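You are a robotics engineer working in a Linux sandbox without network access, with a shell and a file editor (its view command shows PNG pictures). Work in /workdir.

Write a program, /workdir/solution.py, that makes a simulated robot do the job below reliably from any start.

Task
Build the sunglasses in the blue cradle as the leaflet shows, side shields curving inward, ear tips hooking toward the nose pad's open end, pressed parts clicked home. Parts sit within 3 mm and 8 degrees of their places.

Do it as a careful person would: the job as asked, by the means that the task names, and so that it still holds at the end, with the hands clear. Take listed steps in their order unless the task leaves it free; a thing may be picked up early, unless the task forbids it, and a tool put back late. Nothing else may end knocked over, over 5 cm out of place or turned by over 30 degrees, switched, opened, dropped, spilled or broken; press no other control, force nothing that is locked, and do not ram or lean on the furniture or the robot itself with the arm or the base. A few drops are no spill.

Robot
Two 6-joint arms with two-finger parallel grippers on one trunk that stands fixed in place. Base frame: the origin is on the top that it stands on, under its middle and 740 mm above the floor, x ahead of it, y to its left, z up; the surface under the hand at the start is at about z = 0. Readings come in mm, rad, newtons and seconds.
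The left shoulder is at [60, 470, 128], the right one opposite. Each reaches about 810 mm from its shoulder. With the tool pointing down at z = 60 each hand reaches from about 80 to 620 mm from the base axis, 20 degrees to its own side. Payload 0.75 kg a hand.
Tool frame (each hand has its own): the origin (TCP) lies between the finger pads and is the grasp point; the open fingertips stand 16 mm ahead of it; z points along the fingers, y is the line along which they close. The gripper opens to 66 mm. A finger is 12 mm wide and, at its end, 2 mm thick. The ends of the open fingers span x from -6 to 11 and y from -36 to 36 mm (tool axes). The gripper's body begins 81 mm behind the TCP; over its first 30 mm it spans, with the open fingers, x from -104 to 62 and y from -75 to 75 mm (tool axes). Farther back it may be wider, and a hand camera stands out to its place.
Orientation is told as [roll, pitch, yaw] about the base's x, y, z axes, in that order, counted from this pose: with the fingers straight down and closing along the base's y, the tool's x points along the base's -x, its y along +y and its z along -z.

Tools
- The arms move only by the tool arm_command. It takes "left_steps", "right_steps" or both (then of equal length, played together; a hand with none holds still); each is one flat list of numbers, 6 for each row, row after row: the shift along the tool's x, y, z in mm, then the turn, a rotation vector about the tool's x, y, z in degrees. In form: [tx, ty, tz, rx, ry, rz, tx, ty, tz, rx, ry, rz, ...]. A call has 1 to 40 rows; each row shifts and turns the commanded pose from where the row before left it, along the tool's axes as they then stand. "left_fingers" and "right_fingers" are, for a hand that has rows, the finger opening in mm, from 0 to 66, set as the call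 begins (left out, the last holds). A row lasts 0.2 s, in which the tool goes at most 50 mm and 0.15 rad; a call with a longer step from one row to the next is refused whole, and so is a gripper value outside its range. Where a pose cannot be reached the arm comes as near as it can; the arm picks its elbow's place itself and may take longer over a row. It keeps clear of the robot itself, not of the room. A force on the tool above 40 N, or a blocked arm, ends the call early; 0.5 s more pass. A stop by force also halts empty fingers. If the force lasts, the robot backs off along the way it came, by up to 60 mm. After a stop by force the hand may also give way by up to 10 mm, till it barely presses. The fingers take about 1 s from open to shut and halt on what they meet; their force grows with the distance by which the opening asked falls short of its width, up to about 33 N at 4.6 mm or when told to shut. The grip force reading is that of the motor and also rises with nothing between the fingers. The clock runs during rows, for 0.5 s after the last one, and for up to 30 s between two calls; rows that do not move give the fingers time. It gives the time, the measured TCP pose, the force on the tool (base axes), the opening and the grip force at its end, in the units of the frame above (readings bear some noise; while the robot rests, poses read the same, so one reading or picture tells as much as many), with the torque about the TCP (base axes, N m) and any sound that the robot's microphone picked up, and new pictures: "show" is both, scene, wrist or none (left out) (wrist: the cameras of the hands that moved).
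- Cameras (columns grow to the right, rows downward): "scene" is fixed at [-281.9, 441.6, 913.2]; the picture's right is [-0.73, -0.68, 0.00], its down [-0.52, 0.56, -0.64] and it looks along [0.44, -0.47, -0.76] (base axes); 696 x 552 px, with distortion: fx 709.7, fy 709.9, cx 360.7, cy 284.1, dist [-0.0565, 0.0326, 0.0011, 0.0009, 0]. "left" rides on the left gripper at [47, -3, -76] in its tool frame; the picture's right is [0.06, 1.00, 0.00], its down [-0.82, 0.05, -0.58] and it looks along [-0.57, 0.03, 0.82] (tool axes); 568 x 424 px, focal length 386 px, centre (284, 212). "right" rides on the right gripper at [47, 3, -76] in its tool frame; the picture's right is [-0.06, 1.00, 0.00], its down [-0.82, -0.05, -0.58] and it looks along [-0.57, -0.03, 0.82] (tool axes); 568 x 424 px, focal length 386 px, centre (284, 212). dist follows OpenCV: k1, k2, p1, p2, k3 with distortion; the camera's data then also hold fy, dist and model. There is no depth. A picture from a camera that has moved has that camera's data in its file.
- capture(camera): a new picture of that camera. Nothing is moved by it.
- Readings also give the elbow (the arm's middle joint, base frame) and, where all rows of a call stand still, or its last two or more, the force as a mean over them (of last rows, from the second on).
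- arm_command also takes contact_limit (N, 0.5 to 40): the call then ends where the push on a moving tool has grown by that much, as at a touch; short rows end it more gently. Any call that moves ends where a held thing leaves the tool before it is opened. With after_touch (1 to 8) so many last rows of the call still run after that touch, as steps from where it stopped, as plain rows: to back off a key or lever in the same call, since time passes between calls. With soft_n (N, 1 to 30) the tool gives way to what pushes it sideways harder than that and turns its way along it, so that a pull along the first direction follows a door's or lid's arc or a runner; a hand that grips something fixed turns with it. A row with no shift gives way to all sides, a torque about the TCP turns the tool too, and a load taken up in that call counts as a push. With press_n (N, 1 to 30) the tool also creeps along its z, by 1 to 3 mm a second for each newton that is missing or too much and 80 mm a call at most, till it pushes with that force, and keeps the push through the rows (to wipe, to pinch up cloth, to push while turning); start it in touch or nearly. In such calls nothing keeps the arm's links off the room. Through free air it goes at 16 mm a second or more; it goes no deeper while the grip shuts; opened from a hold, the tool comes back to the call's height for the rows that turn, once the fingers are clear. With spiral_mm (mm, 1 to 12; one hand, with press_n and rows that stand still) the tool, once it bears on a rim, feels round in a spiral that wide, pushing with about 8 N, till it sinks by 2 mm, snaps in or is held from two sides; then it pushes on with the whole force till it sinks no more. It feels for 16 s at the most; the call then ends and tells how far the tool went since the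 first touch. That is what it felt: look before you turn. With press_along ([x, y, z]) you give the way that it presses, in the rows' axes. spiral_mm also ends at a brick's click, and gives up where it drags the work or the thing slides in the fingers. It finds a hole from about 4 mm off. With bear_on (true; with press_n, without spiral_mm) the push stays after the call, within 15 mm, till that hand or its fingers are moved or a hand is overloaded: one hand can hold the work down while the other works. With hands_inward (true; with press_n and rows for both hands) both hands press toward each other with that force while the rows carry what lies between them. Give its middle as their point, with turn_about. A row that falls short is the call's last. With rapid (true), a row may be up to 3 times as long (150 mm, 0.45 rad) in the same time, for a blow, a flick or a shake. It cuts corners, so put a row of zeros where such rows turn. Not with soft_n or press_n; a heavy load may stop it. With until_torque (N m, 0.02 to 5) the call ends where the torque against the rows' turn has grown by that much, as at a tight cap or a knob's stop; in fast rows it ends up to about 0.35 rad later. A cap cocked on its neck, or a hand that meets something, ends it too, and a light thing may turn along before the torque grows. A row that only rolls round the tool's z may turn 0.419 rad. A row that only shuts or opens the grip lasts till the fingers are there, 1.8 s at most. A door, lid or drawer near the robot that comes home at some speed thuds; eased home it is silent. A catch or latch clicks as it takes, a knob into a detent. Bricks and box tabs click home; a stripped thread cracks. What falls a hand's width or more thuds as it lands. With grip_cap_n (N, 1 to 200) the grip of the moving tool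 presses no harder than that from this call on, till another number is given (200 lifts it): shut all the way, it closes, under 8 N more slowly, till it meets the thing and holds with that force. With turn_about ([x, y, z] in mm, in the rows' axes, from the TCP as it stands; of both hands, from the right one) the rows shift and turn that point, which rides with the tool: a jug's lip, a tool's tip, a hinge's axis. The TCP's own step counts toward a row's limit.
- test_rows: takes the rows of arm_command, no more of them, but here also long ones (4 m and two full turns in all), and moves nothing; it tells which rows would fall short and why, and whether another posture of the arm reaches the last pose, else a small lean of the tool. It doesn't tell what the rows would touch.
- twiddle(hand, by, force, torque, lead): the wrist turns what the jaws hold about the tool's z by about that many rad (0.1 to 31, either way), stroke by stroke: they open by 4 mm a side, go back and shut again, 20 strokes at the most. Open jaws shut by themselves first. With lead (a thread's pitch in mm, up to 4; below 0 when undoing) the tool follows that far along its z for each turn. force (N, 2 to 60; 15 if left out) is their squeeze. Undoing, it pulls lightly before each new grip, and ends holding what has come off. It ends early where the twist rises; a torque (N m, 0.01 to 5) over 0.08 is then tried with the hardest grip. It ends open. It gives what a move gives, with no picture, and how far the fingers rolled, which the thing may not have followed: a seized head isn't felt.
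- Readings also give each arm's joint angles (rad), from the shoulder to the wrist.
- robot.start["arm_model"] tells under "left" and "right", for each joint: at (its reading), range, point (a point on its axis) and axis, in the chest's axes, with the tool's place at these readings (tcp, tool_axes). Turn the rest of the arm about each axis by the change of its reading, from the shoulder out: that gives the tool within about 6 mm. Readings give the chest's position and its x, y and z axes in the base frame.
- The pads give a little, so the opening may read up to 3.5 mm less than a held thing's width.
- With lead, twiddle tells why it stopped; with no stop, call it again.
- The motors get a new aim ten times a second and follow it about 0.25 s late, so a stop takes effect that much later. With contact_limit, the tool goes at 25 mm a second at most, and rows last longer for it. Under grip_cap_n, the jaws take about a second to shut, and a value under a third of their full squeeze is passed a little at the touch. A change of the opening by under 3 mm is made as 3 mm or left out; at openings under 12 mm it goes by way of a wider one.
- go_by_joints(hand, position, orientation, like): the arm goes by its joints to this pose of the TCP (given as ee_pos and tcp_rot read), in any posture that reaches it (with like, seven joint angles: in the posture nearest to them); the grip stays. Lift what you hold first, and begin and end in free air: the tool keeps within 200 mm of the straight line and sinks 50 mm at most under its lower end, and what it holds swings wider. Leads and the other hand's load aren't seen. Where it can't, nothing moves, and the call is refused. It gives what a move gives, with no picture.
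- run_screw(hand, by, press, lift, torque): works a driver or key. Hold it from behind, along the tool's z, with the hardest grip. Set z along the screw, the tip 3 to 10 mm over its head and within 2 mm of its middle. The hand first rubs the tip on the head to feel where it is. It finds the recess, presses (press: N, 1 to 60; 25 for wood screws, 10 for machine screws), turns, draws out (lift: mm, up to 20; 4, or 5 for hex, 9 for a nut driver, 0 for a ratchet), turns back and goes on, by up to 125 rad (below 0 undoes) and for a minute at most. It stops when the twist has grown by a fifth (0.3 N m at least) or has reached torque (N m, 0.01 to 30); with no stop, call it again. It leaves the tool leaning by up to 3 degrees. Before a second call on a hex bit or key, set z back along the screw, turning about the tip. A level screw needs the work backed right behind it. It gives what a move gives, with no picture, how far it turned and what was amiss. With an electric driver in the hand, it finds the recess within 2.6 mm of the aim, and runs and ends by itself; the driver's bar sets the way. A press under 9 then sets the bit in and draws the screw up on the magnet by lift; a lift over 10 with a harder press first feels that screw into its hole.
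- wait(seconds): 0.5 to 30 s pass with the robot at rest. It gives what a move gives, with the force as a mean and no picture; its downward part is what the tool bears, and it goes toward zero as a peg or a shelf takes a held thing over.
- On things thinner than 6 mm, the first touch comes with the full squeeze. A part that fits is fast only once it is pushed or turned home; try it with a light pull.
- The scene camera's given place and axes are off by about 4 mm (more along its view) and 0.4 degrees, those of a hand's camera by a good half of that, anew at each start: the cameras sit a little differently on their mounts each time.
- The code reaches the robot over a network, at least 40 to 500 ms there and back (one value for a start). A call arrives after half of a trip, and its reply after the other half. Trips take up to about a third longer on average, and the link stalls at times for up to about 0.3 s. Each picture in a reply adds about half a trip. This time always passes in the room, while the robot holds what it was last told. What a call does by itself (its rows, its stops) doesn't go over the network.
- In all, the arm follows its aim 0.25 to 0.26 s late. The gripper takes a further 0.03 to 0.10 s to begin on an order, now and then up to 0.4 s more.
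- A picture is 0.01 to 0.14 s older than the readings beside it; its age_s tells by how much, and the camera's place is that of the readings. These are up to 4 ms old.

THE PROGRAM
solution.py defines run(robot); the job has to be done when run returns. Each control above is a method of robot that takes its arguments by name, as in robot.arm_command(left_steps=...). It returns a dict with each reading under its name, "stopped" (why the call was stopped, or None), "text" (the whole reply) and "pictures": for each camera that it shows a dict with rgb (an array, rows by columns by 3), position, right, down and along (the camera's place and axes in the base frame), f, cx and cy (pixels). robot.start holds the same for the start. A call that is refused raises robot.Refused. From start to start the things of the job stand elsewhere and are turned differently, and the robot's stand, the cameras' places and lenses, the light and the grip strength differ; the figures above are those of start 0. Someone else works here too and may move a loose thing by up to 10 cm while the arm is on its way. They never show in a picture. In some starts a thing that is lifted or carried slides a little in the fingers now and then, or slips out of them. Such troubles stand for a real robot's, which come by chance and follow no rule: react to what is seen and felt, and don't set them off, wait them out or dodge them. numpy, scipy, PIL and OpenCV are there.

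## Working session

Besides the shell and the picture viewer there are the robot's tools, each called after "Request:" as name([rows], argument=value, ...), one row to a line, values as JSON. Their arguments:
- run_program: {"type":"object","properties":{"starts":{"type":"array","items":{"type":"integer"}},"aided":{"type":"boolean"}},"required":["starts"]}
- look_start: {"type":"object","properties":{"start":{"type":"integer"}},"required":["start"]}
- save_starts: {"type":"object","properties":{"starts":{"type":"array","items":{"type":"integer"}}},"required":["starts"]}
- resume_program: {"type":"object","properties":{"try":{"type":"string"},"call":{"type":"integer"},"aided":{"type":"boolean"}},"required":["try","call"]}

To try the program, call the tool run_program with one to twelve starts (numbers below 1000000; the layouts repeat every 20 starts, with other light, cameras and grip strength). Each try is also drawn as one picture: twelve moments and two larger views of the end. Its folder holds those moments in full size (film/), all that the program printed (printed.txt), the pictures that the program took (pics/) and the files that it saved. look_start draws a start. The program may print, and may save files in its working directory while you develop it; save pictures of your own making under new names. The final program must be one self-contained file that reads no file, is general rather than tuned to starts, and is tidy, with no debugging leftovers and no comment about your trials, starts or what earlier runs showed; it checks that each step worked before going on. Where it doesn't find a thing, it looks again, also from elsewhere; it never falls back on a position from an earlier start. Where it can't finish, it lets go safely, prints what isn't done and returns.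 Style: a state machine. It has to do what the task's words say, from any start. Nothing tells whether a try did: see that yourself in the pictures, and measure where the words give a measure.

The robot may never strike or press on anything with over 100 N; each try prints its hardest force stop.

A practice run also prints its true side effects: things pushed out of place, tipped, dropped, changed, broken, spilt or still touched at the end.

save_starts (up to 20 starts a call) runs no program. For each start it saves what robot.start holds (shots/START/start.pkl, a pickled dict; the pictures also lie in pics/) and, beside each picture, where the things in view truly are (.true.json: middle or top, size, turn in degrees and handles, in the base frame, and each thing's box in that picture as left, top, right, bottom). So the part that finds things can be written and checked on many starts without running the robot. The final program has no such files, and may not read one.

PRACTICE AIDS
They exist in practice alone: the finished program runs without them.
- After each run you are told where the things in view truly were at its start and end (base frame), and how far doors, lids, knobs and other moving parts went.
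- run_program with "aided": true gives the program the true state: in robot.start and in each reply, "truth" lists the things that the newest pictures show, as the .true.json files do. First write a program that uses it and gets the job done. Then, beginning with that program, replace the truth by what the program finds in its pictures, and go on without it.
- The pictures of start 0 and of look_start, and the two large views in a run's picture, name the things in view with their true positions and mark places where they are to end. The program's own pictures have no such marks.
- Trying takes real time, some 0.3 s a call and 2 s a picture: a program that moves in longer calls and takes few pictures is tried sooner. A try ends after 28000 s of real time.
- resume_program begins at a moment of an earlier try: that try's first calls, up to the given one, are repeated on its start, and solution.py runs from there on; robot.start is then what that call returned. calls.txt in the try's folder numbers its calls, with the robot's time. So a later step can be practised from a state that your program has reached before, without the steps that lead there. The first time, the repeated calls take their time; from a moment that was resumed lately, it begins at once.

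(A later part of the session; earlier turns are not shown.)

```bash
cd /workdir; cat src/d_arm.py src/e_plan.py
```

```text
# ---------------------------------------------------------------- arms

TOUCH = 9.0         # N: a load that counts as having met something
FULL_GRIP = 200     # N: the cap that leaves the grip its whole force
ROW = 32.0          # mm: the most that the tool goes in one row


class Trouble(Exception):
    """A step did not work; the state machine recovers and tries again."""


class Arm:
    """One arm: its readings, the pose last commanded, and moves to true poses."""

    def __init__(self, robot, name, calibration):
        self.robot, self.name, self.calibration = robot, name, calibration
        self.side = 1 if name == 'left' else -1
        self.clicks, self.opening, self.adrift, self.seated = 0, None, True, False
        self.take(robot.start)
        self.aim = self.reading

    def take(self, reply):
        roll, pitch, yaw = reply[self.name + '_tcp_rot']
        rotation = turn(yaw * Z) @ turn(pitch * Y) @ turn(roll * X) @ TOOL_DOWN
        self.reading = pose(rotation, reply[self.name + '_ee_pos'])
        self.gap, self.squeeze = reply[self.name + '_finger_gap'], reply[self.name + '_grasp_force']
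        self.force = np.array(reply[self.name + '_force'], float)
        heard = [line for line in reply['text'].splitlines() if line.startswith('heard')]
        self.clicks += any('snap' in line or 'click' in line for line in heard)
        self.reply = reply

    def tool(self):
        return self.calibration.tool(self.side, self.reading)

    def error(self, tool, point=FINGERTIP):
        return apply(tool, point) - apply(self.tool(), point)

    def call(self, control, **arguments):
        try:
            self.take(getattr(self.robot, control)(**arguments))
        except self.robot.Refused as refusal:
            raise Trouble(f'a move was refused: {refusal}') from refusal
        if self.reply['stopped'] or 'as far as the arm can' in self.reply['text']:
            self.aim, self.adrift = self.reading, True
            raise Trouble(f'a move ended early: {self.reply["stopped"] or "out of reach"}')

    def anchor(self):
        """Rows count from the commanded pose, which is only roughly known at the start and after
        a stop. In free air, a move to where it is thought to be sets it exactly."""
        m = self.aim[:3, :3] @ TOOL_DOWN
        angles = np.arctan2(m[2, 1], m[2, 2]), -np.arcsin(m[2, 0]), np.arctan2(m[1, 0], m[0, 0])
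        with contextlib.suppress(self.robot.Refused):
            self.take(self.robot.go_by_joints(hand=self.name, position=self.aim[:3, 3].tolist(),
                                              orientation=np.array(angles).tolist(),
                                              like=np.array(self.reply[self.name + '_joint angles']).tolist()))
            self.adrift = bool(self.reply['stopped'])

    def rows(self, aims):
        """One row for each commanded pose, and the pose that they end at.
        What rounding takes from a row is added to the next."""
        rows, aim = [], self.aim
        for wanted in aims:
            move = to_twist(inverse(aim) @ wanted)
            shifted, turned = move[:3].round(1), (move[3:] / DEG).round(2)
            rows += [*shifted.tolist(), *turned.tolist()]
            aim = aim @ pose(turn(turned * DEG), shifted)
        return {self.name + '_steps': rows}, aim

    def allows(self, posture):
        """Asks the robot whether it would go to a posture."""
        way = np.linspace(backward(self.side, self.aim), posture, 7)[1:]
        rows, _ = self.rows([forward(self.side, joints) for joints in way])
        return "robot's body" not in self.robot.test_rows(**rows)['text']

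    def send(self, aims, **options):
        for first in range(0, len(aims), 40):
            rows, aim = self.rows(aims[first:first + 40])
            self.call('arm_command', **rows, **options)
            self.aim = aim

    def go(self, aim):
        """Commands a pose, along a straight line."""
        move = to_twist(inverse(self.aim) @ aim)
        count = int(max(size(move[:3]) / 6, size(move[3:]) / 0.05)) + 1
        self.send([blend(self.aim, aim, (k + 1) / count) for k in range(count)])

    def follow(self, postures):
        """Goes by the joints through the postures, with a short rest at each."""
        joints, aims = backward(self.side, self.aim), []
        for posture in postures:
            posture = posture + JOINT_FRICTION * np.tanh((posture - joints) / 0.02)
            way = np.linspace(joints, posture, int(way_length(self.side, joints, posture) / ROW) + 2)
            aims += [forward(self.side, step) for step in (*way[1:], posture)]
            joints = posture
        self.send(aims)

    def grip(self, opening, squeeze=FULL_GRIP):
        """Sets the fingers, a second time if a jolt at their first touch ends the call."""
        if opening != self.opening:
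            rows = 3 + int(abs(self.gap - opening) / 14) + 4 * (opening == 0)
            options = {self.name + '_fingers': float(opening), 'grip_cap_n': squeeze}
            self.opening = opening
            try:
                self.send([self.aim] * rows, **options)
            except Trouble:
                self.send([self.aim] * rows, **options)

    def picture(self):
        self.send([self.aim], show='wrist')
        return Picture(self.reply['pictures'][self.name], self.side, self.reading, self.gap)

    def righted(self, aim, tool, point):
        """A commanded pose, turned about a point of the tool by what the true pose lacks."""
        missing = turn_vector(tool[:3, :3] @ self.tool()[:3, :3].T)
        gain = np.interp(size(missing), [0.4 * DEG, 1.5 * DEG], [0, 0.9])
        return turned_about(apply(aim, point), gain * missing) @ aim

    def reach(self, tool, point=FINGERTIP):
        """One straight move that takes out what is missing to a true pose."""
        self.go(shift(self.error(tool, point)) @ self.righted(self.aim, tool, point))

    def sinking(self, point):
        """How far a point of the tool sinks for each rad of each joint."""
        joints = backward(self.side, self.reading)
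        heights = [apply(forward(self.side, joints + step), point)[2] for step in 1e-4 * np.eye(6)]
        return (apply(self.reading, point)[2] - np.array(heights)) / 1e-4

    def lower(self, tool, point=FINGERTIP, way=-Z, stride=12.0, near=0.5, press=TOUCH, within=0.0):
        """Brings a point of the tool down near its true place, in steps that all go one way, since the
        joints stick when they turn back; so a large error is first taken out on a move upward.
        Ends early at a click or at a touch; within so many mm of the place it first presses.
        Takes the load off again, and gives the distance that is left.

        The joints are springs. Against a stop they are bent in the one way that pushes straight
        down, or the hand would drift sideways by millimetres and take the work along."""
        error, missing = self.error(tool, point), size(turn_vector(tool[:3, :3] @ self.tool()[:3, :3].T))
        if stride > 3 and (size(np.cross(error, way)) > 3.5 or missing > 2.5 * DEG):
            self.reach(shift(-(max(error @ way, 0) + 10) * way) @ tool, point)
        free, blocked, moving, clicks = self.aim, 0.0, True, self.clicks
        for _ in range(120):
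            error, sinking = self.error(tool, point), self.sinking(point)
            stiffness, ahead = 1 / (sinking @ (sinking / JOINT_STIFFNESS)), error @ way
            load, pressing = blocked * stiffness, ahead < within
            if ahead < near or self.clicks > clicks or load > (press if pressing else TOUCH) or self.force[2] > 36:
                break
            pushing = load > (1 if pressing else 4)
            step = min(4 / stiffness, 3.0) if pushing else np.clip(0.6 * ahead, 1.0 + 0.5 * near, stride)
            if not pushing:
                aside = beyond(error - ahead * way, 0.15 if moving else 0.7)
                free = shift(0.8 * aside) @ (self.righted(free, tool, point) if stride > 3 and moving else free)
            wanted = blocked + step * pushing
            free = shift((step - wanted + blocked) * way) @ free
            self.go(forward(self.side, backward(self.side, free) + wanted * stiffness * sinking / JOINT_STIFFNESS))
            made = ahead - self.error(tool, point) @ way
            moving = made > 0.4 * step or self.force[2] < 6
            blocked = max(blocked + step - made, 0.0) * (self.force[2] >= 6) * (0.75 if made > 0.7 * step else 1)
            free = shift((wanted - blocked) * way) @ free
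        if blocked > 0.5:
            self.go(free)
        return self.error(tool, point) @ way

    def rise(self, height):
        """Goes straight up, in small steps at first."""
        top = shift(0, 0, height) @ self.tool()
        turned = self.calibration.joints(self.side, top) - backward(self.side, self.reading)
        self.go(forward(self.side, backward(self.side, self.aim) + 2 * JOINT_FRICTION * np.tanh(turned / 0.01)))
        for _ in range(30):
            error = self.error(top)
            if error[2] < 4:
                break
            self.go(shift(*(0.7 * error[:2]), min(error[2] + 2, 4 + 0.8 * abs(height - error[2]), 17)) @ self.aim)


def way_length(side, start, end):
    """The length of the straight way between two postures, at the rate of its fastest stretch and with
    turns counted as what they do to the gripper's corners."""
    tools = [forward(side, joints) for joints in np.linspace(start, end, 7)]
    moves = np.array([to_twist(inverse(a) @ b) for a, b in zip(tools, tools[1:])]) * len(tools[1:])
    shifts, turns = np.linalg.norm(moves.reshape(-1, 2, 3), axis=2).max(0)
    return max(shifts, 290 * turns, 350 * np.abs(end - start).max())


# ---------------------------------------------------------------- the parts of the leaflet

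@dataclass
class Pinch:
    """Two faces by which a part can be held: the middle between them, the line along which the fingers
    close, the width, and how far the fingertips may reach past the middle, the best first. Only a firm
    pinch is good enough for fitting the part; the others serve to move it or to turn it over."""
    middle: tuple
    axis: np.ndarray
    width: float
    depths: tuple
    cost: float = 0.0
    firm: bool = True
    slacks: tuple = (16, 11, 7, 5)      # by how much the open fingers may be wider


@dataclass(eq=False)
class Grasp:
    pinch: Pinch
    hand: np.ndarray            # the tool's pose in the part
    cost: float = 0.0


@dataclass(eq=False)
class Kind:
    """A kind of part. It is seated by 'grip' (pressed while held), by 'fingertips' (let go, then
    pressed from above) or by its own 'weight'."""
    shape: Shape
    pinches: list
    lead: float                 # height above its place at which it meets its mate
    entered: float              # height from which its mate guides it
    seated_by: str
    symmetries: tuple = (IDENTITY,)
    soft: bool = False
    squeeze: float = FULL_GRIP
    let_go: float = 0.0         # height above its place at which the fingers open

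    def grasps(self):
        grasps = []
        for pinch, sense, swing in itertools.product(self.pinches, (1, -1), np.arange(0, 360, 10) * DEG):
            closing, along = sense * pinch.axis, turn(swing * pinch.axis) @ (X if pinch.axis[2] else -Z)
            for rank, depth in enumerate(pinch.depths):
                hand = pose(np.c_[np.cross(closing, along), closing, along], pinch.middle + depth * along)
                hand = hand @ shift(-FINGERTIP)
                if gap_between([(GRIPPER, hand), *fingers_at(hand, pinch.width + 1)], [(self.shape, IDENTITY)], 1) > 0:
                    grasps.append(Grasp(pinch, hand, pinch.cost + 0.7 * rank))
        return grasps


@dataclass(eq=False)
class Part:
    name: str
    kind: Kind
    place: np.ndarray           # where it belongs, in the frame
    store: np.ndarray = None    # where the board has a holder for it
    mate: 'Part' = None         # the temple that it goes on
    carrier: object = None      # gives the pose of what it rides on; None while it is not found
    local: np.ndarray = None
    done: bool = False
    troubles: int = 0
    misses: tuple = ()          # the arms and tool rotations with which gripping it has failed

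    @property
    def placed(self):
        return self.carrier() @ self.local

    def ride(self, carrier, placed):
        self.carrier, self.local = carrier, inverse(carrier()) @ placed


HALF_TURN = pose(turn(np.pi * Z))


def leaflet_parts():
    """The parts in the leaflet's order. The nose pad's legs and the tips' hooks point along -x."""
    lens = Kind(lens_shape(), [Pinch((0, 0, 2), turn(k * np.pi / 4 * Z) @ X, 42, (0, -1)) for k in range(4)],
                3.0, 5.0, 'fingertips', let_go=5.0,
                symmetries=tuple(turned_about(2 * Z, flip * X) @ pose(turn(k * np.pi / 2 * Z))
                                 for flip in (0, np.pi) for k in range(4)))
    nose = Kind(nose_shape(), [Pinch((0, 0, 6.5), Y, 12.1, (2.5, 1)), Pinch((3, 0, 6.5), Y, 12.1, (2.5, 1), 0.6),
                               Pinch((-19.5, 0, 6.5), Y, 22, (2.5, 1), 2, False),
                               Pinch((0, 0, 5.5), Z, 11, (3, 1.5), 1, False)],
                5.7, 0.0, 'fingertips', soft=True, squeeze=8.0)
    shield = Kind(shield_shape(), [Pinch((0, 0, 15), Y, 11.1, (5, 2, -2)),
                                   Pinch((0, 10.9, 4.4), X, 49, (5, 3, 1), 1, False),
                                   Pinch((0, -3.5, 11), X, 18.5, (1.5, 0), 3, False),
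                                   Pinch((0, 0, 11), Z, 22, (2, 0), 1, False)], 91.0, 70.0, 'weight')
    parts = [Part(f'{name} lens', lens, shift(0, side * RIM_Y, 21), shift(PEDESTAL_X, side * PEDESTAL_Y, 21))
             for name, side in (('left', 1), ('right', -1))]
    parts.append(Part('nose pad', nose, shift(STUD_X, 0, 24)))
    temples, shields, tips = [], [], []
    for name, side, colour, tip_colour in (('left', 1, 'red', 'yellow'), ('right', -1, 'blue', 'green')):
        def at(height):
            return shift(SOCKET_X, side * SOCKET_Y, height)
        temple = Kind(temple_shape(colour), [Pinch((0, 0, 42), X, 11.8, (6, 2, 0.5, -1.5, -3, -4.5)),
                                             Pinch((0, 0, 42), Y, 4.6, (6, 3, 0), 1)],
                      10.0, 4.0, 'grip', (IDENTITY, HALF_TURN))
        tip = Kind(tip_shape(tip_colour), [Pinch((0, 0, 10), Y, 9, (3, 1)),
                                           Pinch((0, 0, 8), X, 12.9, (3, 1, -1), 1, slacks=(44, 16, 11, 7, 5))],
                   14.5, 8.5, 'grip', soft=True)
        temples.append(Part(f'{colour} temple', temple, at(20), shift(HOLDER_X, -side * HOLDER_Y, BOARD_TOP)))
        shields.append(Part(f'{name} shield', shield, at(30) @ (HALF_TURN if side > 0 else IDENTITY), mate=temples[-1]))
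        tips.append(Part(f'{tip_colour} ear tip', tip, at(106.5), shift(HOLDER_X, side * PEG_Y, 15), temples[-1]))
    return parts + temples + shields + tips
< truncated lines 290-385 >
        """The cost of a tool pose to an arm; infinite where it is out of reach."""
        joints = self.calibration.joints(arm.side, tool)
        spare = to_spare(joints)
        if spare < 0.04 or self.elbow_room(arm, tool) < 0:
            return np.inf
        stretch = size(tool[:2, 3] - shoulder(arm.side)[:2]) / 500
        return 0.08 / spare + (0.12 / spare) ** 2 + stretch ** 3 + 0.1 * joints[5] ** 2

    def room(self, arm, tool, opening, scene, held=(), enough=CLEAR + 3):
        """The gap that a hand leaves to a scene. The gripper's body is known less well than its fingers."""
        tips = gap_between(fingers_at(tool, opening) + seen_from(inverse(tool), held), scene, enough)
        return gap_between(hand_at(arm.side, tool), scene, tips + 5) - 5

    def headroom(self, arm, tool, opening, scene, held=(), way=-Z):
        """How far back along its way in a hand is clear of all things; None if it cannot get there."""
        for height in range(30, 170, 10):
            if np.isinf(self.strain(arm, shift(-(height + 10) * way) @ tool)):
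                break
            if self.room(arm, shift(-height * way) @ tool, opening, scene, held) >= CLEAR:
                return height
        return None

    def access(self, arm, part, placed, grasp):
        """The cost of coming to a part, or leaving it, with open fingers, and the best opening for that."""
        tool, scene = placed @ grasp.hand, self.scene(arm, part)
        best, way = (np.inf, None), way_in(tool)
        if self.room(arm, tool, grasp.pinch.width, scene, enough=2) < 0.7:
            return best
        scene.append((part.kind.shape, placed))
        for slack in grasp.pinch.slacks:
            if best[0] < 6 / slack:
                break
            opening, least = min(grasp.pinch.width + slack, 66), 6.0
            for height in (0, 8, 20, 40, 70):
                wanted = min(1 + height / 12, 3)
                least = min(least, self.room(arm, shift(-height * way) @ tool, opening, scene, enough=6) + 1 - wanted)
                if least < 0.7:
                    break
            if least >= 0.7 and 3 / least < best[0]:
                best = 3 / least, opening
        possible = best[1] and self.headroom(arm, tool, best[1], scene, way=way) and self.allowed(arm, tool)
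        return best if possible else (np.inf, None)

    def cheapest(self, part, placed, plans, then=lambda plan: True):
        """The best of some plans that leaves room for the hand. placed is None for a part that is held."""
        best, picks = None, {}
        for plan in sorted(plans, key=lambda plan: plan.cost):
            if plan.cost == np.inf or best and plan.cost > best.cost - 2:
                break
            key = plan.arm, plan.grasp
            if key not in picks:
                picks[key] = 1 if placed is None else self.access(plan.arm, part, placed, plan.grasp)[0]
            if np.isfinite(picks[key]):
                plan.cost += picks[key] + self.access(plan.arm, part, plan.target, plan.grasp)[0]
                if plan.cost < (best.cost if best else np.inf) and then(plan):
                    best = plan
        return best

    def picks(self, part, placed):
        """The arms and grasps that can reach a part at a pose, with their costs."""
        leaning = [(grasp, grasp.cost + tilt_cost(-placed[2, :3], grasp, 0.7)) for grasp in part.kind.grasps]
        picks = []
        for (grasp, cost), arm in itertools.product((entry for entry in leaning if entry[1] < np.inf), self.arms):
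            tool = placed @ grasp.hand
            misses = sum(missed is arm and size(turn_vector(rotation.T @ tool[:3, :3])) < 25 * DEG
                         for missed, rotation in part.misses)
            picks.append((arm, grasp, cost + self.strain(arm, tool) + 5 * misses))
        return [pick for pick in picks if pick[2] < np.inf]

    def plan_fitting(self, part, placed, picks):
        """The best plan that takes a part straight to its place."""
        plans, kind = [], part.kind
        for (arm, grasp, cost), symmetry in itertools.product(picks, kind.symmetries):
            target = self.frame() @ shift(0, 0, kind.let_go) @ part.place @ symmetry
            cost += 1.5 * tilt_cost(-target[2, :3], grasp) + 3 * (symmetry is not kind.symmetries[0])
            if cost < np.inf and grasp.pinch.firm:
                cost += 3 * blindness(kind.shape, grasp) if part.mate else 0
                cost += max(self.strain(arm, shift(0, 0, up) @ target @ grasp.hand) for up in (0, kind.lead + 40))
                plans.append(Plan(arm, grasp, target, cost, symmetry))
        return self.cheapest(part, placed, plans)

    def openness(self, part, points):
        """For each point, how far off the nearest thing other than the part stands."""
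        probe = Shape([disc(0, 0, 1, 1, 80, 'mat', '', 4)])
        scene = [(HOLDERS, self.board()), *self.around(self.arms[0], part)]
        scene = [(shape, placed) for shape, placed in scene if shape is not TABLE]
        return [(gap_between([(probe, shift(point))], scene, 45), point) for point in points]

    def free_spots(self, part):
        """A few points of the mat, well apart, with the most room for a part and the fingers."""
        margin = min(part.kind.shape.radius, 30)
        grid = itertools.product(np.arange(BOARD_X[0] + margin + 5, BOARD_X[1] - margin, 10), range(-210, 211, 10))
        points = [apply(self.board(), (x, y, BOARD_TOP)) for x, y in grid]
        spots = []
        for room, point in best_of(self.openness(part, points), len(points)):
            if room > margin + 4 and all(size(point - other) > 70 for _, other in spots):
                spots.append((room, point))
        return spots[:6]

    def plan_resting(self, part, placed, picks):
        """The best plan that sets a part down where, and how, it is easier to take on from."""
        shape, plans, spots = part.kind.shape, [], self.free_spots(part)
        least, onward = efforts(part.kind)
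        sides = [(face, effort) for face, effort in zip(shape.resting_faces, least) if effort < np.inf]
        yaws = (np.arange(0, 360, 30) + 11 * part.troubles) * DEG
        for (arm, grasp, cost), (face, effort) in itertools.product(picks, sides):
            down, trouble = stance(shape, face, grasp)
            for (room, spot), yaw in itertools.product(spots * bool(trouble < np.inf), yaws):
                settled = lying(shape, face, yaw, spot, spot[2])
                target = settled @ turned_about(shape.middle, turn_vector(turn_between(down, face)))
                target = shift(0, 0, spot[2] - bottom(shape, target)) @ target
                total = (cost + trouble + effort + 30 / room + self.strain(arm, target @ grasp.hand)
                         + size(spot[:2] - (self.frame() @ part.place)[:2, 3]) / 300)
                plans.append(Plan(arm, grasp, target, total, settled=settled, effort=effort))
        outcomes = {}

        def leads_on(plan):
            key = plan.settled.tobytes()
            if key not in outcomes:
                picks = self.picks(part, plan.settled)
                if plan.effort < REGRIP:
                    outcomes[key] = self.plan_fitting(part, plan.settled, picks)
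                else:
                    outcomes[key] = any(self.access(arm, part, plan.settled, grasp)[1] for arm, grasp, cost in picks
                                        if cost + onward[grasp] < plan.effort + 4)
            return outcomes[key]
        return self.cheapest(part, placed, plans, leads_on)

    def plan(self, part, placed, picks):
        return self.plan_fitting(part, placed, picks) or self.plan_resting(part, placed, picks)

    def plan_touch(self, part, point, way):
        """The arm, and its tool's pose about the fingertips, that best touch a part and go on along a way."""
        choices = []
        for arm, yaw, pitch in itertools.product(self.arms, range(0, 360, 15), (0, 25, 45)):
            turned = pose(tool_rotation(yaw * DEG, pitch * DEG)) @ shift(-FINGERTIP)
            move = to_twist(inverse(arm.tool()) @ shift(point) @ turned)
            cost = self.strain(arm, shift(point) @ turned) + pitch / 5 + size(move[:3]) / 100 + size(move[3:])
            choices += [(-cost, arm, turned)] * bool(cost < np.inf)
        for _, arm, turned in best_of(choices, len(choices)):
            scene = self.scene(arm, part)
            tools = [shift(point + share * way + up * Z) @ turned for share in (0, 0.5, 1) for up in (0, 15)]
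            if (all(self.room(arm, tool, 0, scene, enough=2) > 1 for tool in tools)
                    and all(self.headroom(arm, tool, 0, scene) and self.allowed(arm, tool) for tool in tools[::4])):
                return arm, turned
        raise Trouble('the fingertips cannot get at it')

    def way_home(self, part):
        """The level way to its place, for a round part that lies askew there; otherwise None."""
        shape = part.kind.shape
        way = apply(self.frame() @ part.place, shape.middle) - apply(part.placed, shape.middle)
        return way * (1, 1, 0) if shape.is_round and size(way) < 14 else None

    def way_out(self, part):
        """A short level way on which a part slides freely to where it has the most room."""
        shape, scene = part.kind.shape, self.scene(self.arms[0], part)
        middle = apply(part.placed, shape.middle) * (1, 1, 0)

        def merit(room, end):
            passed = [(shape, shift(share * (end - middle) + 2 * Z) @ part.placed) for share in (0.25, 0.5, 0.75, 1)]
            return gap_between(passed, scene, 1) > 0, room

        ends = self.openness(part, [middle + 28 * turn(k * np.pi / 6 * Z) @ X for k in range(12)])
        return max(ends, key=lambda entry: merit(*entry))[1] - middle

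    def stands_free(self, arm, tool):
        return (self.strain(arm, tool) < np.inf and self.room(arm, tool, 66, self.scene(arm), self.held(arm)) >= CLEAR
                and self.allowed(arm, tool))

    def lookouts(self, point, twist):
        """An arm and the tool poses from which its camera sees a point freely, from several sides."""
        def poses(arm):
            scene, radial = self.scene(arm), twist + np.arctan2(*(point - shoulder(arm.side))[1::-1])
            for azimuth, pitch in ((60, 12), (-35, 0), (125, 0), (-110, 0), (15, 30), (90, 28), (-70, 28),
                                   (180, 0), (150, -12), (-150, -12)):
                for distance in (230, 280, 340, 190):
                    tool = looking_at(point, distance, radial + azimuth * arm.side * DEG, pitch * DEG)
                    if (self.stands_free(arm, tool)
                            and cast(seen_from(tool @ MOUNTS[arm.side], scene), Z[None])[0][0] > distance - 25):
                        yield tool
                        break
        choices = [(arm, list(poses(arm))) for arm in self.arms]
        return max(choices, key=lambda choice: min(len(choice[1]), 3) + choice[0].side * point[1] / 1000)

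    def park(self, arms):
        for arm in arms:
            parked = pose(tool_rotation(0), (260, 400 * arm.side, 230))
            if size(arm.error(parked)) > 40:
                self.travel(arm, parked)

    def travel(self, arm, tool):
        """Takes a hand to a pose by a way that is clear of all things."""
        scene, held, ends = self.scene(arm), self.held(arm), [arm.tool(), tool]
        first, last = (min(CLEAR, self.room(arm, end, arm.gap, scene, held)) for end in ends)
        elbow_room = min(0, self.elbow_room(arm, ends[0])) - 4

        def clear(postures, widening):
            """Whether the room stays as wide as at the start, and widens by this share of the way."""
            gone = 0
            for start, end in zip(postures, postures[1:]):
                length, along = way_length(arm.side, start, end), 0
                while along < length:
                    step = self.calibration.tool(arm.side, forward(arm.side, start + (end - start) * along / length))
                    room = self.room(arm, step, arm.gap, scene, held)
                    if self.elbow_room(arm, step) < elbow_room or room < min(first + widening * gone, last) - 3:
                        return False
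                    along, gone = along + max(room, 4), gone + max(room, 4)
            return True

        level = max(end[2, 3] for end in ends)
        for widening, attempt in itertools.product((0.15, 0), range(160 * (last > 6))):
            lift, stray = 25 * (attempt % 8), 10 * (attempt // 8)
            vias = [shift(*self.random.normal(0, stray, 2), level + lift - end[2, 3]) @ end for end in ends]
            postures = [self.calibration.joints(arm.side, via) for via in (ends[0], *vias * (attempt > 0), tool)]
            if min(map(to_spare, postures[1:])) > 0.02 and clear(postures, widening):
                arm.follow(postures[1:])
                if arm.adrift and self.room(arm, tool, arm.gap, scene, held, 60) > 50:
                    arm.anchor()
                return
        raise Trouble('there is no clear way for the hand')


def tilt_cost(down, grasp, sideways=0.3):
    """The cost of the tool's lean when this direction of the part is down."""
    lean = angle(down, grasp.hand[:3, 2])
    return (lean / 0.6) ** 2 if lean < STEEPEST and abs(down @ grasp.hand[:3, 1]) < sideways else np.inf


def blindness(shape, grasp):
    """How much of the space just under a held part the hand's camera cannot see."""
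    camera = grasp.hand @ MOUNTS[1]
    points = apply(inverse(camera), [(0, 0, -depth) for depth in (5, 9, 14, 20, 28)])
    scene = seen_from(camera, [(shape, IDENTITY), *fingers_at(grasp.hand, grasp.pinch.width)])
    return (cast(scene, points / points[:, 2:])[0] < points[:, 2]).mean()


def stance(shape, face, grasp):
    """The best way to let a part go so that it settles on a face: its direction that is down, and the cost."""
    ways = [(face, np.inf)]
    for lean in np.array([0, 12, -12, 24, -24]) * DEG:
        down = turn(lean * grasp.hand[:3, 1]) @ face
        if tilt_cost(down, grasp) < np.inf and shape.falls_back(face, down):
            ways.append((down, tilt_cost(down, grasp) + (lean / 0.3) ** 2))
    return min(ways, key=lambda way: way[1])


@functools.cache
def efforts(kind):
    """The least cost of taking a part to its place, regrips included: from each face that it rests on,
    and from each grasp."""
    sides, grasps = kind.shape.resting_faces, kind.grasps
    lift = np.array([[grasp.cost + tilt_cost(face, grasp, 0.7) for grasp in grasps] for face in sides])
    rest = np.array([[stance(kind.shape, face, grasp)[1] for grasp in grasps] for face in sides])
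    onward = np.array([min(tilt_cost(-symmetry[2, :3], grasp) for symmetry in kind.symmetries)
                       if grasp.pinch.firm else np.inf for grasp in grasps])
    for _ in range(3):
        effort = (lift + onward).min(1)
        onward = np.minimum(onward, REGRIP + (rest + effort[:, None]).min(0))
    return effort, dict(zip(grasps, onward))
```

```bash
cd /workdir; sh mk.sh; rm -rf /tmp/src_048; cp -r src /tmp/src_048; sed -n 104,205p src/e_plan.py
```

```text
        temples.append(Part(f'{colour} temple', temple, at(20), shift(HOLDER_X, -side * HOLDER_Y, BOARD_TOP)))
        shields.append(Part(f'{name} shield', shield, at(30) @ (HALF_TURN if side > 0 else IDENTITY), mate=temples[-1]))
        tips.append(Part(f'{tip_colour} ear tip', tip, at(106.5), shift(HOLDER_X, side * PEG_Y, 15), temples[-1]))
    return parts + temples + shields + tips


# ---------------------------------------------------------------- the room, and plans in it

CLEAR = 22.0        # mm kept from all things on the way between two places
FOOT = 580.0        # mm to either side: so far the table reaches at least, since the arms stand on it
ELBOW_ROOM = 74.0   # mm that an elbow's middle keeps from the table's edge, where a wall may stand
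STEEPEST = 53 * DEG
REGRIP = 12.0       # what setting a part down and gripping it anew counts for among the costs


def way_in(tool):
    """The most nearly downward direction that keeps a thing between the open fingers."""
    return unit(tool[2, 1] * tool[:3, 1] - Z)


@dataclass
class Plan:
    """How to take a part from one pose to another: to its place, or to where it can be gripped anew."""
    arm: Arm
    grasp: Grasp
    target: np.ndarray
    cost: float
    symmetry: np.ndarray = None     # how the part is turned in its place
    settled: np.ndarray = None      # how it comes to lie, if it is set down
    effort: float = 0.0             # what it will then still cost


class World:
    """Where things are, and what the arms can do among them."""

    def __init__(self, robot):
        self.calibration = Calibration()
        self.board, self.frame = self.calibration.board, self.calibration.frame
        self.arms = [Arm(robot, name, self.calibration) for name in ('left', 'right')]
        self.parts = leaflet_parts()
        for part in self.parts:
            if part.store is not None:
                part.carrier, part.local = self.board, part.store
        self.edges, self.leaflet, self.board_found = {1: FOOT, -1: FOOT}, None, False
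        self.random = np.random.default_rng(0)

    @property
    def furniture(self):
        walls = [(WALL, shift(0, side * (edge + 15) - 15, 0)) for side, edge in self.edges.items()]
        return [(TABLE, IDENTITY), (STANDS, IDENTITY), *walls] + [(LEAFLET, self.leaflet)] * (self.leaflet is not None)

    def see_room(self, pictures):
        plane, pale = map_wood([self.view(picture) for picture in pictures])
        self.edges = {side: max(FOOT, find_edge(plane, pale, side)) for side in (1, -1)}
        leaflet = find_leaflet(plane, pale)
        self.leaflet = self.leaflet if leaflet is None else leaflet

    def held(self, arm):
        return [(part.kind.shape, part.local) for part in self.parts if part.carrier == arm.tool]

    def around(self, arm, without=None):
        """Everything but the board, the frame, and this arm with what it holds."""
        other = self.arms[arm is self.arms[0]]
        return [*self.furniture, *hand_at(other.side, other.tool()), *fingers_at(other.tool(), other.gap),
                *((part.kind.shape, part.placed) for part in self.parts
                  if part.carrier not in (None, arm.tool) and part is not without)]

    def scene(self, arm, without=None):
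        return [(BOARD, self.board()), (FRAME, self.frame())] * self.board_found + self.around(arm, without)

    def take_in(self, picture):
        arm = self.arms[picture.side < 0]
        self.calibration.see_board(picture, seen_from(self.board(), self.around(arm)), self.held(arm))
        return picture

    def look(self, arm):
        return self.take_in(arm.picture())

    def view(self, picture, without=None):
        arm, camera = self.arms[picture.side < 0], self.board() @ picture.camera
        fingers = fingers_at(camera @ inverse(self.calibration.mount(arm.side)), picture.gap)
        held = [(part.kind.shape, part.placed) for part in self.parts if part.carrier == arm.tool and part is not without]
        return View(picture, camera, self.scene(arm, without) + fingers + held)

    def floors(self, point):
        """The heights on which a thing with its middle at a point may lie."""
        fixed = [(BOARD, self.board()), (FRAME, self.frame()), (TABLE, IDENTITY)]
        rays = np.array([Z, Z + 0.024 * X, Z - 0.024 * X, Z + 0.024 * Y, Z - 0.024 * Y])
        heights = np.maximum(500 - cast(seen_from(pose(TOOL_DOWN, (*point[:2], 500)), fixed), rays)[0], 0)
        return sorted({3 * round(height / 3) for height in heights if height < max(point[2], heights.min() + 1)})

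    def elbow_room(self, arm, tool):
        return self.edges[arm.side] - ELBOW_ROOM - arm.side * elbow(arm.side, backward(arm.side, tool))[1]

    def allowed(self, arm, tool):
        """Whether the robot lets a hand come so near its own stands."""
        near = gap_between(hand_at(arm.side, tool) + fingers_at(tool, 66), [(STANDS, IDENTITY)], 60) < 60
        return not near or arm.allows(self.calibration.joints(arm.side, tool))

    def strain(self, arm, tool):
        """The cost of a tool pose to an arm; infinite where it is out of reach."""
        joints = self.calibration.joints(arm.side, tool)
```

Request:
run_program(starts=[223,225,226,227,229,231,232,233,234,236,238,239])

```text
start 223: the program ran to its end; ended at 834 s after 659 calls; force stops 0; side effects: none; picture: runs/048_start223/film.png
truly, at the start (base frame, mm): black side shield middle [218.0, 212.0, 20.0], turned 101.0 degrees; black side shield middle [197.0, -152.0, 20.0], turned 14.0 degrees; brown lens middle [120.0, 100.0, 23.0], turned -90.0 degrees; red temple arm middle [230.0, -163.0, 59.0], turned -90.0 degrees; yellow ear tip middle [222.0, 175.0, 39.0], turned -90.0 degrees; brown lens middle [120.0, -160.0, 23.0], turned -90.0 degrees; green ear tip middle [222.0, -235.0, 39.0], turned -90.0 degrees; orange nose pad middle [281.0, 91.0, 12.0], turned 101.0 degrees; white frame front middle [195.0, -30.0, 24.0], turned -90.0 degrees; sunglasses leaflet middle [476.0, 63.0, 133.0], turned -75.0 degrees; sunglasses board middle [175.0, -30.0, 17.0], turned -90.0 degrees
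truly, at the end (base frame, mm): black side shield middle [198.0, 34.0, 41.0], turned 91.0 degrees; black side shield middle [200.0, -92.0, 41.0], turned -89.0 degrees; brown lens middle [194.0, 5.0, 23.0], turned -89.0 degrees; red temple arm middle [197.0, 37.0, 71.0], turned -91.0 degrees; yellow ear tip middle [189.0, 37.0, 130.0], turned -89.0 degrees; sunglasses leaflet middle [476.0, 63.0, 133.0], turned -75.0 degrees; white frame front middle [195.0, -29.0, 24.0], turned -89.0 degrees; sunglasses board middle [174.0, -29.0, 17.0], turned -90.0 degrees
The sunglasses are built.

start 225: the program ran to its end; ended at 1050 s after 731 calls; force stops 0; side effects: none; picture: runs/048_start225/film.png
truly, at the start (base frame, mm): black side shield middle [263.0, 220.0, 20.0], turned -82.0 degrees; black side shield middle [107.0, -271.0, 20.0], turned -161.0 degrees; brown lens middle [120.0, 100.0, 23.0], turned -90.0 degrees; red temple arm middle [230.0, -163.0, 59.0], turned -90.0 degrees; yellow ear tip middle [222.0, 175.0, 39.0], turned -90.0 degrees; brown lens middle [120.0, -160.0, 23.0], turned -90.0 degrees; blue temple arm middle [230.0, 107.0, 59.0], turned -90.0 degrees; green ear tip middle [222.0, -235.0, 39.0], turned -90.0 degrees; orange nose pad middle [199.0, -179.0, 14.0], turned 2.0 degrees; sunglasses leaflet middle [482.0, -20.0, 133.0], turned -99.0 degrees; white frame front middle [195.0, -30.0, 24.0], turned -90.0 degrees; sunglasses board middle [175.0, -30.0, 17.0], turned -90.0 degrees
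truly, at the end (base frame, mm): black side shield middle [200.0, 33.0, 41.0], turned 91.0 degrees; black side shield middle [200.0, -93.0, 41.0], turned -91.0 degrees; brown lens middle [196.0, 4.0, 23.0], turned -91.0 degrees; red temple arm middle [200.0, 36.0, 71.0], turned -89.0 degrees; yellow ear tip middle [191.0, 36.0, 130.0], turned -91.0 degrees; brown lens middle [196.0, -64.0, 23.0], turned -90.0 degrees; blue temple arm middle [200.0, -96.0, 71.0], turned -92.0 degrees; green ear tip middle [191.0, -96.0, 130.0], turned -89.0 degrees; orange nose pad middle [194.0, -30.0, 30.0], turned -88.0 degrees; white frame front middle [196.0, -30.0, 24.0], turned -90.0 degrees; sunglasses board middle [175.0, -30.0, 17.0], turned -90.0 degrees
The sunglasses are built.

start 226: the program ran to its end; ended at 1528 s after 1017 calls; force stops 0; side effects: none; picture: runs/048_start226/film.png
truly, at the start (base frame, mm): black side shield middle [55.0, 249.0, 9.0], turned -50.0 degrees; black side shield middle [69.0, -261.0, 9.0], turned -117.0 degrees; brown lens middle [120.0, 150.0, 23.0], turned -90.0 degrees; red temple arm middle [230.0, -113.0, 59.0], turned -90.0 degrees; yellow ear tip middle [222.0, 225.0, 39.0], turned -90.0 degrees; brown lens middle [120.0, -110.0, 23.0], turned -90.0 degrees; blue temple arm middle [230.0, 157.0, 59.0], turned -90.0 degrees; green ear tip middle [222.0, -185.0, 39.0], turned -90.0 degrees; orange nose pad middle [278.0, 179.0, 13.0], turned 103.0 degrees
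truly, at the end (base frame, mm): black side shield middle [199.0, 83.0, 41.0], turned 90.0 degrees; black side shield middle [199.0, -43.0, 41.0], turned -91.0 degrees; brown lens middle [195.0, 54.0, 23.0], turned -90.0 degrees; red temple arm middle [199.0, 86.0, 71.0], turned -91.0 degrees; yellow ear tip middle [191.0, 86.0, 130.0], turned -90.0 degrees; brown lens middle [195.0, -14.0, 23.0], turned -90.0 degrees; blue temple arm middle [199.0, -46.0, 71.0], turned -91.0 degrees; green ear tip middle [190.0, -46.0, 130.0], turned -91.0 degrees; orange nose pad middle [194.0, 20.0, 30.0], turned -89.0 degrees; white frame front middle [195.0, 20.0, 24.0], turned -90.0 degrees; sunglasses leaflet middle [461.0, -22.0, 133.0], turned -81.0 degrees; sunglasses board middle [175.0, 20.0, 17.0], turned -90.0 degrees
right shield: a move ended early: stopped in row 23 (right hand): the held thing left the tool; the commanded pose is now the measured one
The sunglasses are built.

start 227: the program ran to its end; ended at 842 s after 664 calls; force stops 0; side effects: none; picture: runs/048_start227/film.png
truly, at the start (base frame, mm): black side shield middle [153.0, 273.0, 20.0], turned 100.0 degrees; black side shield middle [152.0, -155.0, 20.0], turned 54.0 degrees; brown lens middle [120.0, 200.0, 23.0], turned -90.0 degrees; red temple arm middle [230.0, -63.0, 59.0], turned -90.0 degrees; yellow ear tip middle [222.0, 275.0, 39.0], turned -90.0 degrees; brown lens middle [120.0, -60.0, 23.0], turned -90.0 degrees; blue temple arm middle [230.0, 207.0, 59.0], turned -90.0 degrees; green ear tip middle [222.0, -135.0, 39.0], turned -90.0 degrees; orange nose pad middle [69.0, 293.0, 12.0], turned 78.0 degrees; sunglasses leaflet middle [464.0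, -54.0, 133.0], turned -105.0 degrees
truly, at the end (base frame, mm): black side shield middle [198.0, 134.0, 41.0], turned 90.0 degrees; black side shield middle [200.0, 8.0, 41.0], turned -89.0 degrees; brown lens middle [195.0, 104.0, 23.0], turned -89.0 degrees; red temple arm middle [199.0, 137.0, 71.0], turned -88.0 degrees; yellow ear tip middle [190.0, 136.0, 130.0], turned -88.0 degrees; brown lens middle [195.0, 36.0, 23.0], turned -89.0 degrees; blue temple arm middle [200.0, 4.0, 71.0], turned -90.0 degrees; green ear tip middle [191.0, 4.0, 130.0], turned -88.0 degrees; orange nose pad middle [194.0, 70.0, 30.0], turned -90.0 degrees; white frame front middle [195.0, 70.0, 24.0], turned -90.0 degrees; sunglasses board middle [175.0, 70.0, 17.0], turned -90.0 degrees; sunglasses leaflet middle [464.0, -54.0, 133.0], turned -105.0 degrees
The sunglasses are built.

start 229: the program ran to its end; ended at 1127 s after 718 calls; force stops 0; side effects: none; picture: runs/048_start229/film.png
truly, at the start (base frame, mm): black side shield middle [299.0, -29.0, 9.0], turned 36.0 degrees; black side shield middle [287.0, -133.0, 17.0], turned -148.0 degrees; brown lens middle [120.0, 100.0, 23.0], turned -90.0 degrees; red temple arm middle [230.0, -163.0, 59.0], turned -90.0 degrees; yellow ear tip middle [222.0, 175.0, 39.0], turned -90.0 degrees; brown lens middle [120.0, -160.0, 23.0], turned -90.0 degrees; blue temple arm middle [230.0, 107.0, 59.0], turned -90.0 degrees; green ear tip middle [222.0, -235.0, 39.0], turned -90.0 degrees; orange nose pad middle [272.0, 80.0, 14.0], turned -143.0 degrees; sunglasses leaflet middle [443.0, -43.0, 133.0], turned -96.0 degrees; white frame front middle [195.0, -30.0, 24.0], turned -90.0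 degrees; sunglasses board middle [175.0, -30.0, 17.0], turned -90.0 degrees
truly, at the end (base frame, mm): black side shield middle [198.0, 34.0, 41.0], turned 90.0 degrees; black side shield middle [199.0, -91.0, 41.0], turned -89.0 degrees; brown lens middle [195.0, 5.0, 23.0], turned -90.0 degrees; red temple arm middle [199.0, 37.0, 71.0], turned -90.0 degrees; yellow ear tip middle [191.0, 37.0, 130.0], turned -89.0 degrees; brown lens middle [195.0, -63.0, 23.0], turned -90.0 degrees; blue temple arm middle [199.0, -95.0, 71.0], turned -90.0 degrees; green ear tip middle [191.0, -95.0, 130.0], turned -90.0 degrees; orange nose pad middle [194.0, -29.0, 30.0], turned -89.0 degrees; sunglasses leaflet middle [443.0, -43.0, 133.0], turned -96.0 degrees; white frame front middle [195.0, -29.0, 24.0], turned -90.0 degrees; sunglasses board middle [175.0, -29.0, 17.0], turned -90.0 degrees
The sunglasses are built.

start 231: the program ran to its end; ended at 894 s after 734 calls; force stops 0; side effects: none; picture: runs/048_start231/film.png
truly, at the start (base frame, mm): black side shield middle [197.0, 123.0, 20.0], turned 172.0 degrees; black side shield middle [190.0, -169.0, 20.0], turned 173.0 degrees; brown lens middle [120.0, 100.0, 23.0], turned -90.0 degrees; red temple arm middle [230.0, -163.0, 59.0], turned -90.0 degrees; yellow ear tip middle [222.0, 175.0, 39.0], turned -90.0 degrees; brown lens middle [120.0, -160.0, 23.0], turned -90.0 degrees; blue temple arm middle [230.0, 107.0, 59.0], turned -90.0 degrees; green ear tip middle [222.0, -235.0, 39.0], turned -90.0 degrees; orange nose pad middle [253.0, 56.0, 14.0], turned -35.0 degrees; sunglasses leaflet middle [463.0, -136.0, 133.0], turned -94.0 degrees
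truly, at the end (base frame, mm): black side shield middle [199.0, 32.0, 41.0], turned 90.0 degrees; black side shield middle [200.0, -93.0, 41.0], turned -89.0 degrees; brown lens middle [195.0, 4.0, 23.0], turned -90.0 degrees; red temple arm middle [199.0, 36.0, 71.0], turned -90.0 degrees; yellow ear tip middle [191.0, 36.0, 130.0], turned -90.0 degrees; brown lens middle [195.0, -64.0, 23.0], turned -90.0 degrees; blue temple arm middle [200.0, -97.0, 71.0], turned -88.0 degrees; green ear tip middle [191.0, -97.0, 130.0], turned -90.0 degrees; orange nose pad middle [194.0, -30.0, 30.0], turned -90.0 degrees; sunglasses leaflet middle [463.0, -136.0, 133.0], turned -94.0 degrees; white frame front middle [195.0, -30.0, 24.0], turned -90.0 degrees; sunglasses board middle [175.0, -30.0, 17.0], turned -90.0 degrees
The sunglasses are built.

start 232: the program ran to its end; ended at 1017 s after 685 calls; force stops 0; side effects: none; picture: runs/048_start232/film.png
truly, at the start (base frame, mm): black side shield middle [122.0, 146.0, 20.0], turned -78.0 degrees; black side shield middle [171.0, -266.0, 20.0], turned -6.0 degrees; brown lens middle [120.0, 100.0, 23.0], turned -90.0 degrees; red temple arm middle [230.0, -163.0, 59.0], turned -90.0 degrees; yellow ear tip middle [222.0, 175.0, 39.0], turned -90.0 degrees; brown lens middle [120.0, -160.0, 23.0], turned -90.0 degrees; blue temple arm middle [230.0, 107.0, 59.0], turned -90.0 degrees; green ear tip middle [222.0, -235.0, 39.0], turned -90.0 degrees; orange nose pad middle [178.0, 113.0, 14.0], turned -11.0 degrees
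truly, at the end (base frame, mm): black side shield middle [199.0, 32.0, 41.0], turned 89.0 degrees; black side shield middle [199.0, -94.0, 41.0], turned -90.0 degrees; brown lens middle [195.0, 3.0, 23.0], turned -89.0 degrees; red temple arm middle [199.0, 36.0, 71.0], turned -90.0 degrees; yellow ear tip middle [190.0, 36.0, 130.0], turned -90.0 degrees; brown lens middle [195.0, -65.0, 23.0], turned -88.0 degrees; blue temple arm middle [200.0, -97.0, 71.0], turned -89.0 degrees; green ear tip middle [191.0, -97.0, 130.0], turned -91.0 degrees; orange nose pad middle [194.0, -31.0, 30.0], turned -90.0 degrees; white frame front middle [195.0, -31.0, 24.0], turned -90.0 degrees; sunglasses board middle [175.0, -30.0, 17.0], turned -90.0 degrees
The sunglasses are built.

start 233: the program ran to its end; ended at 982 s after 707 calls; force stops 0; side effects: none; picture: runs/048_start233/film.png
truly, at the start (base frame, mm): black side shield middle [103.0, 187.0, 20.0], turned -10.0 degrees; black side shield middle [264.0, -10.0, 20.0], turned 119.0 degrees; brown lens middle [120.0, 100.0, 23.0], turned -90.0 degrees; red temple arm middle [230.0, -163.0, 59.0], turned -90.0 degrees; yellow ear tip middle [222.0, 175.0, 39.0], turned -90.0 degrees; brown lens middle [120.0, -160.0, 23.0], turned -90.0 degrees; blue temple arm middle [230.0, 107.0, 59.0], turned -90.0 degrees; green ear tip middle [222.0, -235.0, 39.0], turned -90.0 degrees; orange nose pad middle [266.0, 196.0, 14.0], turned -9.0 degrees; sunglasses leaflet middle [459.0, -141.0, 133.0], turned -84.0 degrees
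truly, at the end (base frame, mm): black side shield middle [199.0, 34.0, 41.0], turned 90.0 degrees; black side shield middle [199.0, -92.0, 41.0], turned -90.0 degrees; brown lens middle [195.0, 5.0, 23.0], turned -79.0 degrees; red temple arm middle [199.0, 37.0, 71.0], turned -91.0 degrees; yellow ear tip middle [190.0, 37.0, 130.0], turned -89.0 degrees; brown lens middle [195.0, -63.0, 23.0], turned -91.0 degrees; blue temple arm middle [199.0, -95.0, 71.0], turned -90.0 degrees; green ear tip middle [191.0, -95.0, 130.0], turned -91.0 degrees; orange nose pad middle [194.0, -29.0, 30.0], turned -88.0 degrees; sunglasses leaflet middle [459.0, -141.0, 133.0], turned -84.0 degrees; white frame front middle [195.0, -29.0, 24.0], turned -90.0 degrees; sunglasses board middle [174.0, -30.0, 17.0], turned -90.0 degrees
left shield: it is not where it was
The sunglasses are built.

start 234: the program ran to its end; ended at 932 s after 675 calls; force stops 0; side effects: none; picture: runs/048_start234/film.png
truly, at the start (base frame, mm): black side shield middle [134.0, 221.0, 20.0], turned -37.0 degrees; black side shield middle [147.0, -274.0, 20.0], turned 64.0 degrees; brown lens middle [120.0, 100.0, 23.0], turned -90.0 degrees; red temple arm middle [230.0, -163.0, 59.0], turned -90.0 degrees; yellow ear tip middle [222.0, 175.0, 39.0], turned -90.0 degrees; brown lens middle [120.0, -160.0, 23.0], turned -90.0 degrees; blue temple arm middle [230.0, 107.0, 59.0], turned -90.0 degrees; green ear tip middle [222.0, -235.0, 39.0], turned -90.0 degrees; orange nose pad middle [235.0, -126.0, 14.0], turned 93.0 degrees; sunglasses leaflet middle [513.0, 7.0, 133.0], turned -84.0 degrees; white frame front middle [195.0, -30.0, 24.0], turned -90.0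 degrees; sunglasses board middle [175.0, -30.0, 17.0], turned -90.0 degrees
truly, at the end (base frame, mm): black side shield middle [198.0, 33.0, 41.0], turned 90.0 degrees; black side shield middle [200.0, -93.0, 41.0], turned -89.0 degrees; brown lens middle [195.0, 4.0, 23.0], turned -90.0 degrees; red temple arm middle [199.0, 36.0, 71.0], turned -87.0 degrees; yellow ear tip middle [190.0, 36.0, 130.0], turned -90.0 degrees; brown lens middle [196.0, -64.0, 23.0], turned -89.0 degrees; blue temple arm middle [200.0, -96.0, 71.0], turned -91.0 degrees; green ear tip middle [191.0, -96.0, 130.0], turned -89.0 degrees; orange nose pad middle [194.0, -30.0, 30.0], turned -89.0 degrees; white frame front middle [195.0, -30.0, 24.0], turned -89.0 degrees; sunglasses board middle [175.0, -30.0, 17.0], turned -90.0 degrees
The sunglasses are built.

start 236: the program ran to its end; ended at 986 s after 729 calls; force stops 0; side effects: none; picture: runs/048_start236/film.png
truly, at the start (base frame, mm): black side shield middle [299.0, -66.0, 9.0], turned -171.0 degrees; black side shield middle [158.0, -273.0, 20.0], turned -48.0 degrees; brown lens middle [120.0, 100.0, 23.0], turned -90.0 degrees; red temple arm middle [230.0, -163.0, 59.0], turned -90.0 degrees; yellow ear tip middle [222.0, 175.0, 39.0], turned -90.0 degrees; brown lens middle [120.0, -160.0, 23.0], turned -90.0 degrees; blue temple arm middle [230.0, 107.0, 59.0], turned -90.0 degrees; green ear tip middle [222.0, -235.0, 39.0], turned -90.0 degrees; orange nose pad middle [135.0, 46.0, 14.0], turned -52.0 degrees; sunglasses leaflet middle [507.0, -44.0, 133.0], turned -98.0 degrees; white frame front middle [195.0, -30.0, 24.0], turned -90.0 degrees; sunglasses board middle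 [175.0, -30.0, 17.0], turned -90.0 degrees
truly, at the end (base frame, mm): black side shield middle [198.0, 33.0, 41.0], turned 91.0 degrees; black side shield middle [199.0, -93.0, 41.0], turned -89.0 degrees; brown lens middle [194.0, 4.0, 23.0], turned -89.0 degrees; red temple arm middle [198.0, 36.0, 71.0], turned -87.0 degrees; yellow ear tip middle [189.0, 36.0, 130.0], turned -89.0 degrees; brown lens middle [195.0, -64.0, 23.0], turned -89.0 degrees; blue temple arm middle [200.0, -96.0, 71.0], turned -89.0 degrees; green ear tip middle [191.0, -96.0, 130.0], turned -89.0 degrees; orange nose pad middle [193.0, -30.0, 30.0], turned -89.0 degrees; white frame front middle [195.0, -30.0, 24.0], turned -89.0 degrees; sunglasses board middle [175.0, -30.0, 17.0], turned -90.0 degrees
The sunglasses are built.

start 238: the program ran to its end; ended at 1143 s after 744 calls; force stops 0; side effects: none; picture: runs/048_start238/film.png
truly, at the start (base frame, mm): black side shield middle [166.0, 247.0, 20.0], turned -153.0 degrees; black side shield middle [92.0, -239.0, 18.0], turned 162.0 degrees; brown lens middle [120.0, 150.0, 23.0], turned -90.0 degrees; red temple arm middle [230.0, -113.0, 59.0], turned -90.0 degrees; yellow ear tip middle [222.0, 225.0, 39.0], turned -90.0 degrees; brown lens middle [120.0, -110.0, 23.0], turned -90.0 degrees; blue temple arm middle [230.0, 157.0, 59.0], turned -90.0 degrees; green ear tip middle [222.0, -185.0, 39.0], turned -90.0 degrees; orange nose pad middle [277.0, 166.0, 14.0], turned -113.0 degrees
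truly, at the end (base frame, mm): black side shield middle [199.0, 82.0, 41.0], turned 91.0 degrees; black side shield middle [199.0, -44.0, 41.0], turned -90.0 degrees; brown lens middle [195.0, 53.0, 23.0], turned -91.0 degrees; red temple arm middle [199.0, 85.0, 71.0], turned -88.0 degrees; yellow ear tip middle [191.0, 85.0, 130.0], turned -89.0 degrees; brown lens middle [195.0, -15.0, 23.0], turned -90.0 degrees; blue temple arm middle [199.0, -47.0, 71.0], turned -90.0 degrees; green ear tip middle [191.0, -47.0, 130.0], turned -90.0 degrees; orange nose pad middle [194.0, 19.0, 30.0], turned -89.0 degrees; white frame front middle [195.0, 19.0, 24.0], turned -90.0 degrees; sunglasses board middle [175.0, 20.0, 17.0], turned -90.0 degrees
nose pad: it is not where it was
The sunglasses are built.

start 239: the program ran to its end; ended at 1313 s after 882 calls; force stops 0; side effects: none; picture: runs/048_start239/film.png
truly, at the start (base frame, mm): black side shield middle [215.0, 343.0, 9.0], turned -161.0 degrees; black side shield middle [100.0, -9.0, 20.0], turned -112.0 degrees; brown lens middle [120.0, 200.0, 23.0], turned -90.0 degrees; red temple arm middle [230.0, -63.0, 59.0], turned -90.0 degrees; yellow ear tip middle [222.0, 275.0, 39.0], turned -90.0 degrees; brown lens middle [120.0, -60.0, 23.0], turned -90.0 degrees; blue temple arm middle [230.0, 207.0, 59.0], turned -90.0 degrees; green ear tip middle [222.0, -135.0, 39.0], turned -90.0 degrees; orange nose pad middle [106.0, 325.0, 12.0], turned -1.0 degrees; sunglasses leaflet middle [468.0, 35.0, 133.0], turned -102.0 degrees; white frame front middle [195.0, 70.0, 24.0], turned -90.0 degrees; sunglasses board middle [175.0, 70.0, 17.0], turned -90.0 degrees
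truly, at the end (base frame, mm): black side shield middle [199.0, 135.0, 41.0], turned 90.0 degrees; black side shield middle [199.0, 9.0, 41.0], turned -90.0 degrees; brown lens middle [195.0, 106.0, 23.0], turned -90.0 degrees; red temple arm middle [198.0, 138.0, 71.0], turned -90.0 degrees; yellow ear tip middle [190.0, 138.0, 130.0], turned -88.0 degrees; brown lens middle [195.0, 38.0, 23.0], turned -78.0 degrees; blue temple arm middle [199.0, 6.0, 71.0], turned -87.0 degrees; green ear tip middle [191.0, 5.0, 130.0], turned -90.0 degrees; orange nose pad middle [193.0, 72.0, 30.0], turned -90.0 degrees; white frame front middle [195.0, 72.0, 24.0], turned -90.0 degrees; sunglasses board middle [174.0, 71.0, 17.0], turned -90.0 degrees; sunglasses leaflet middle [468.0, 35.0, 133.0], turned -102.0 degrees
left shield: it is not where it was
The sunglasses are built.
```

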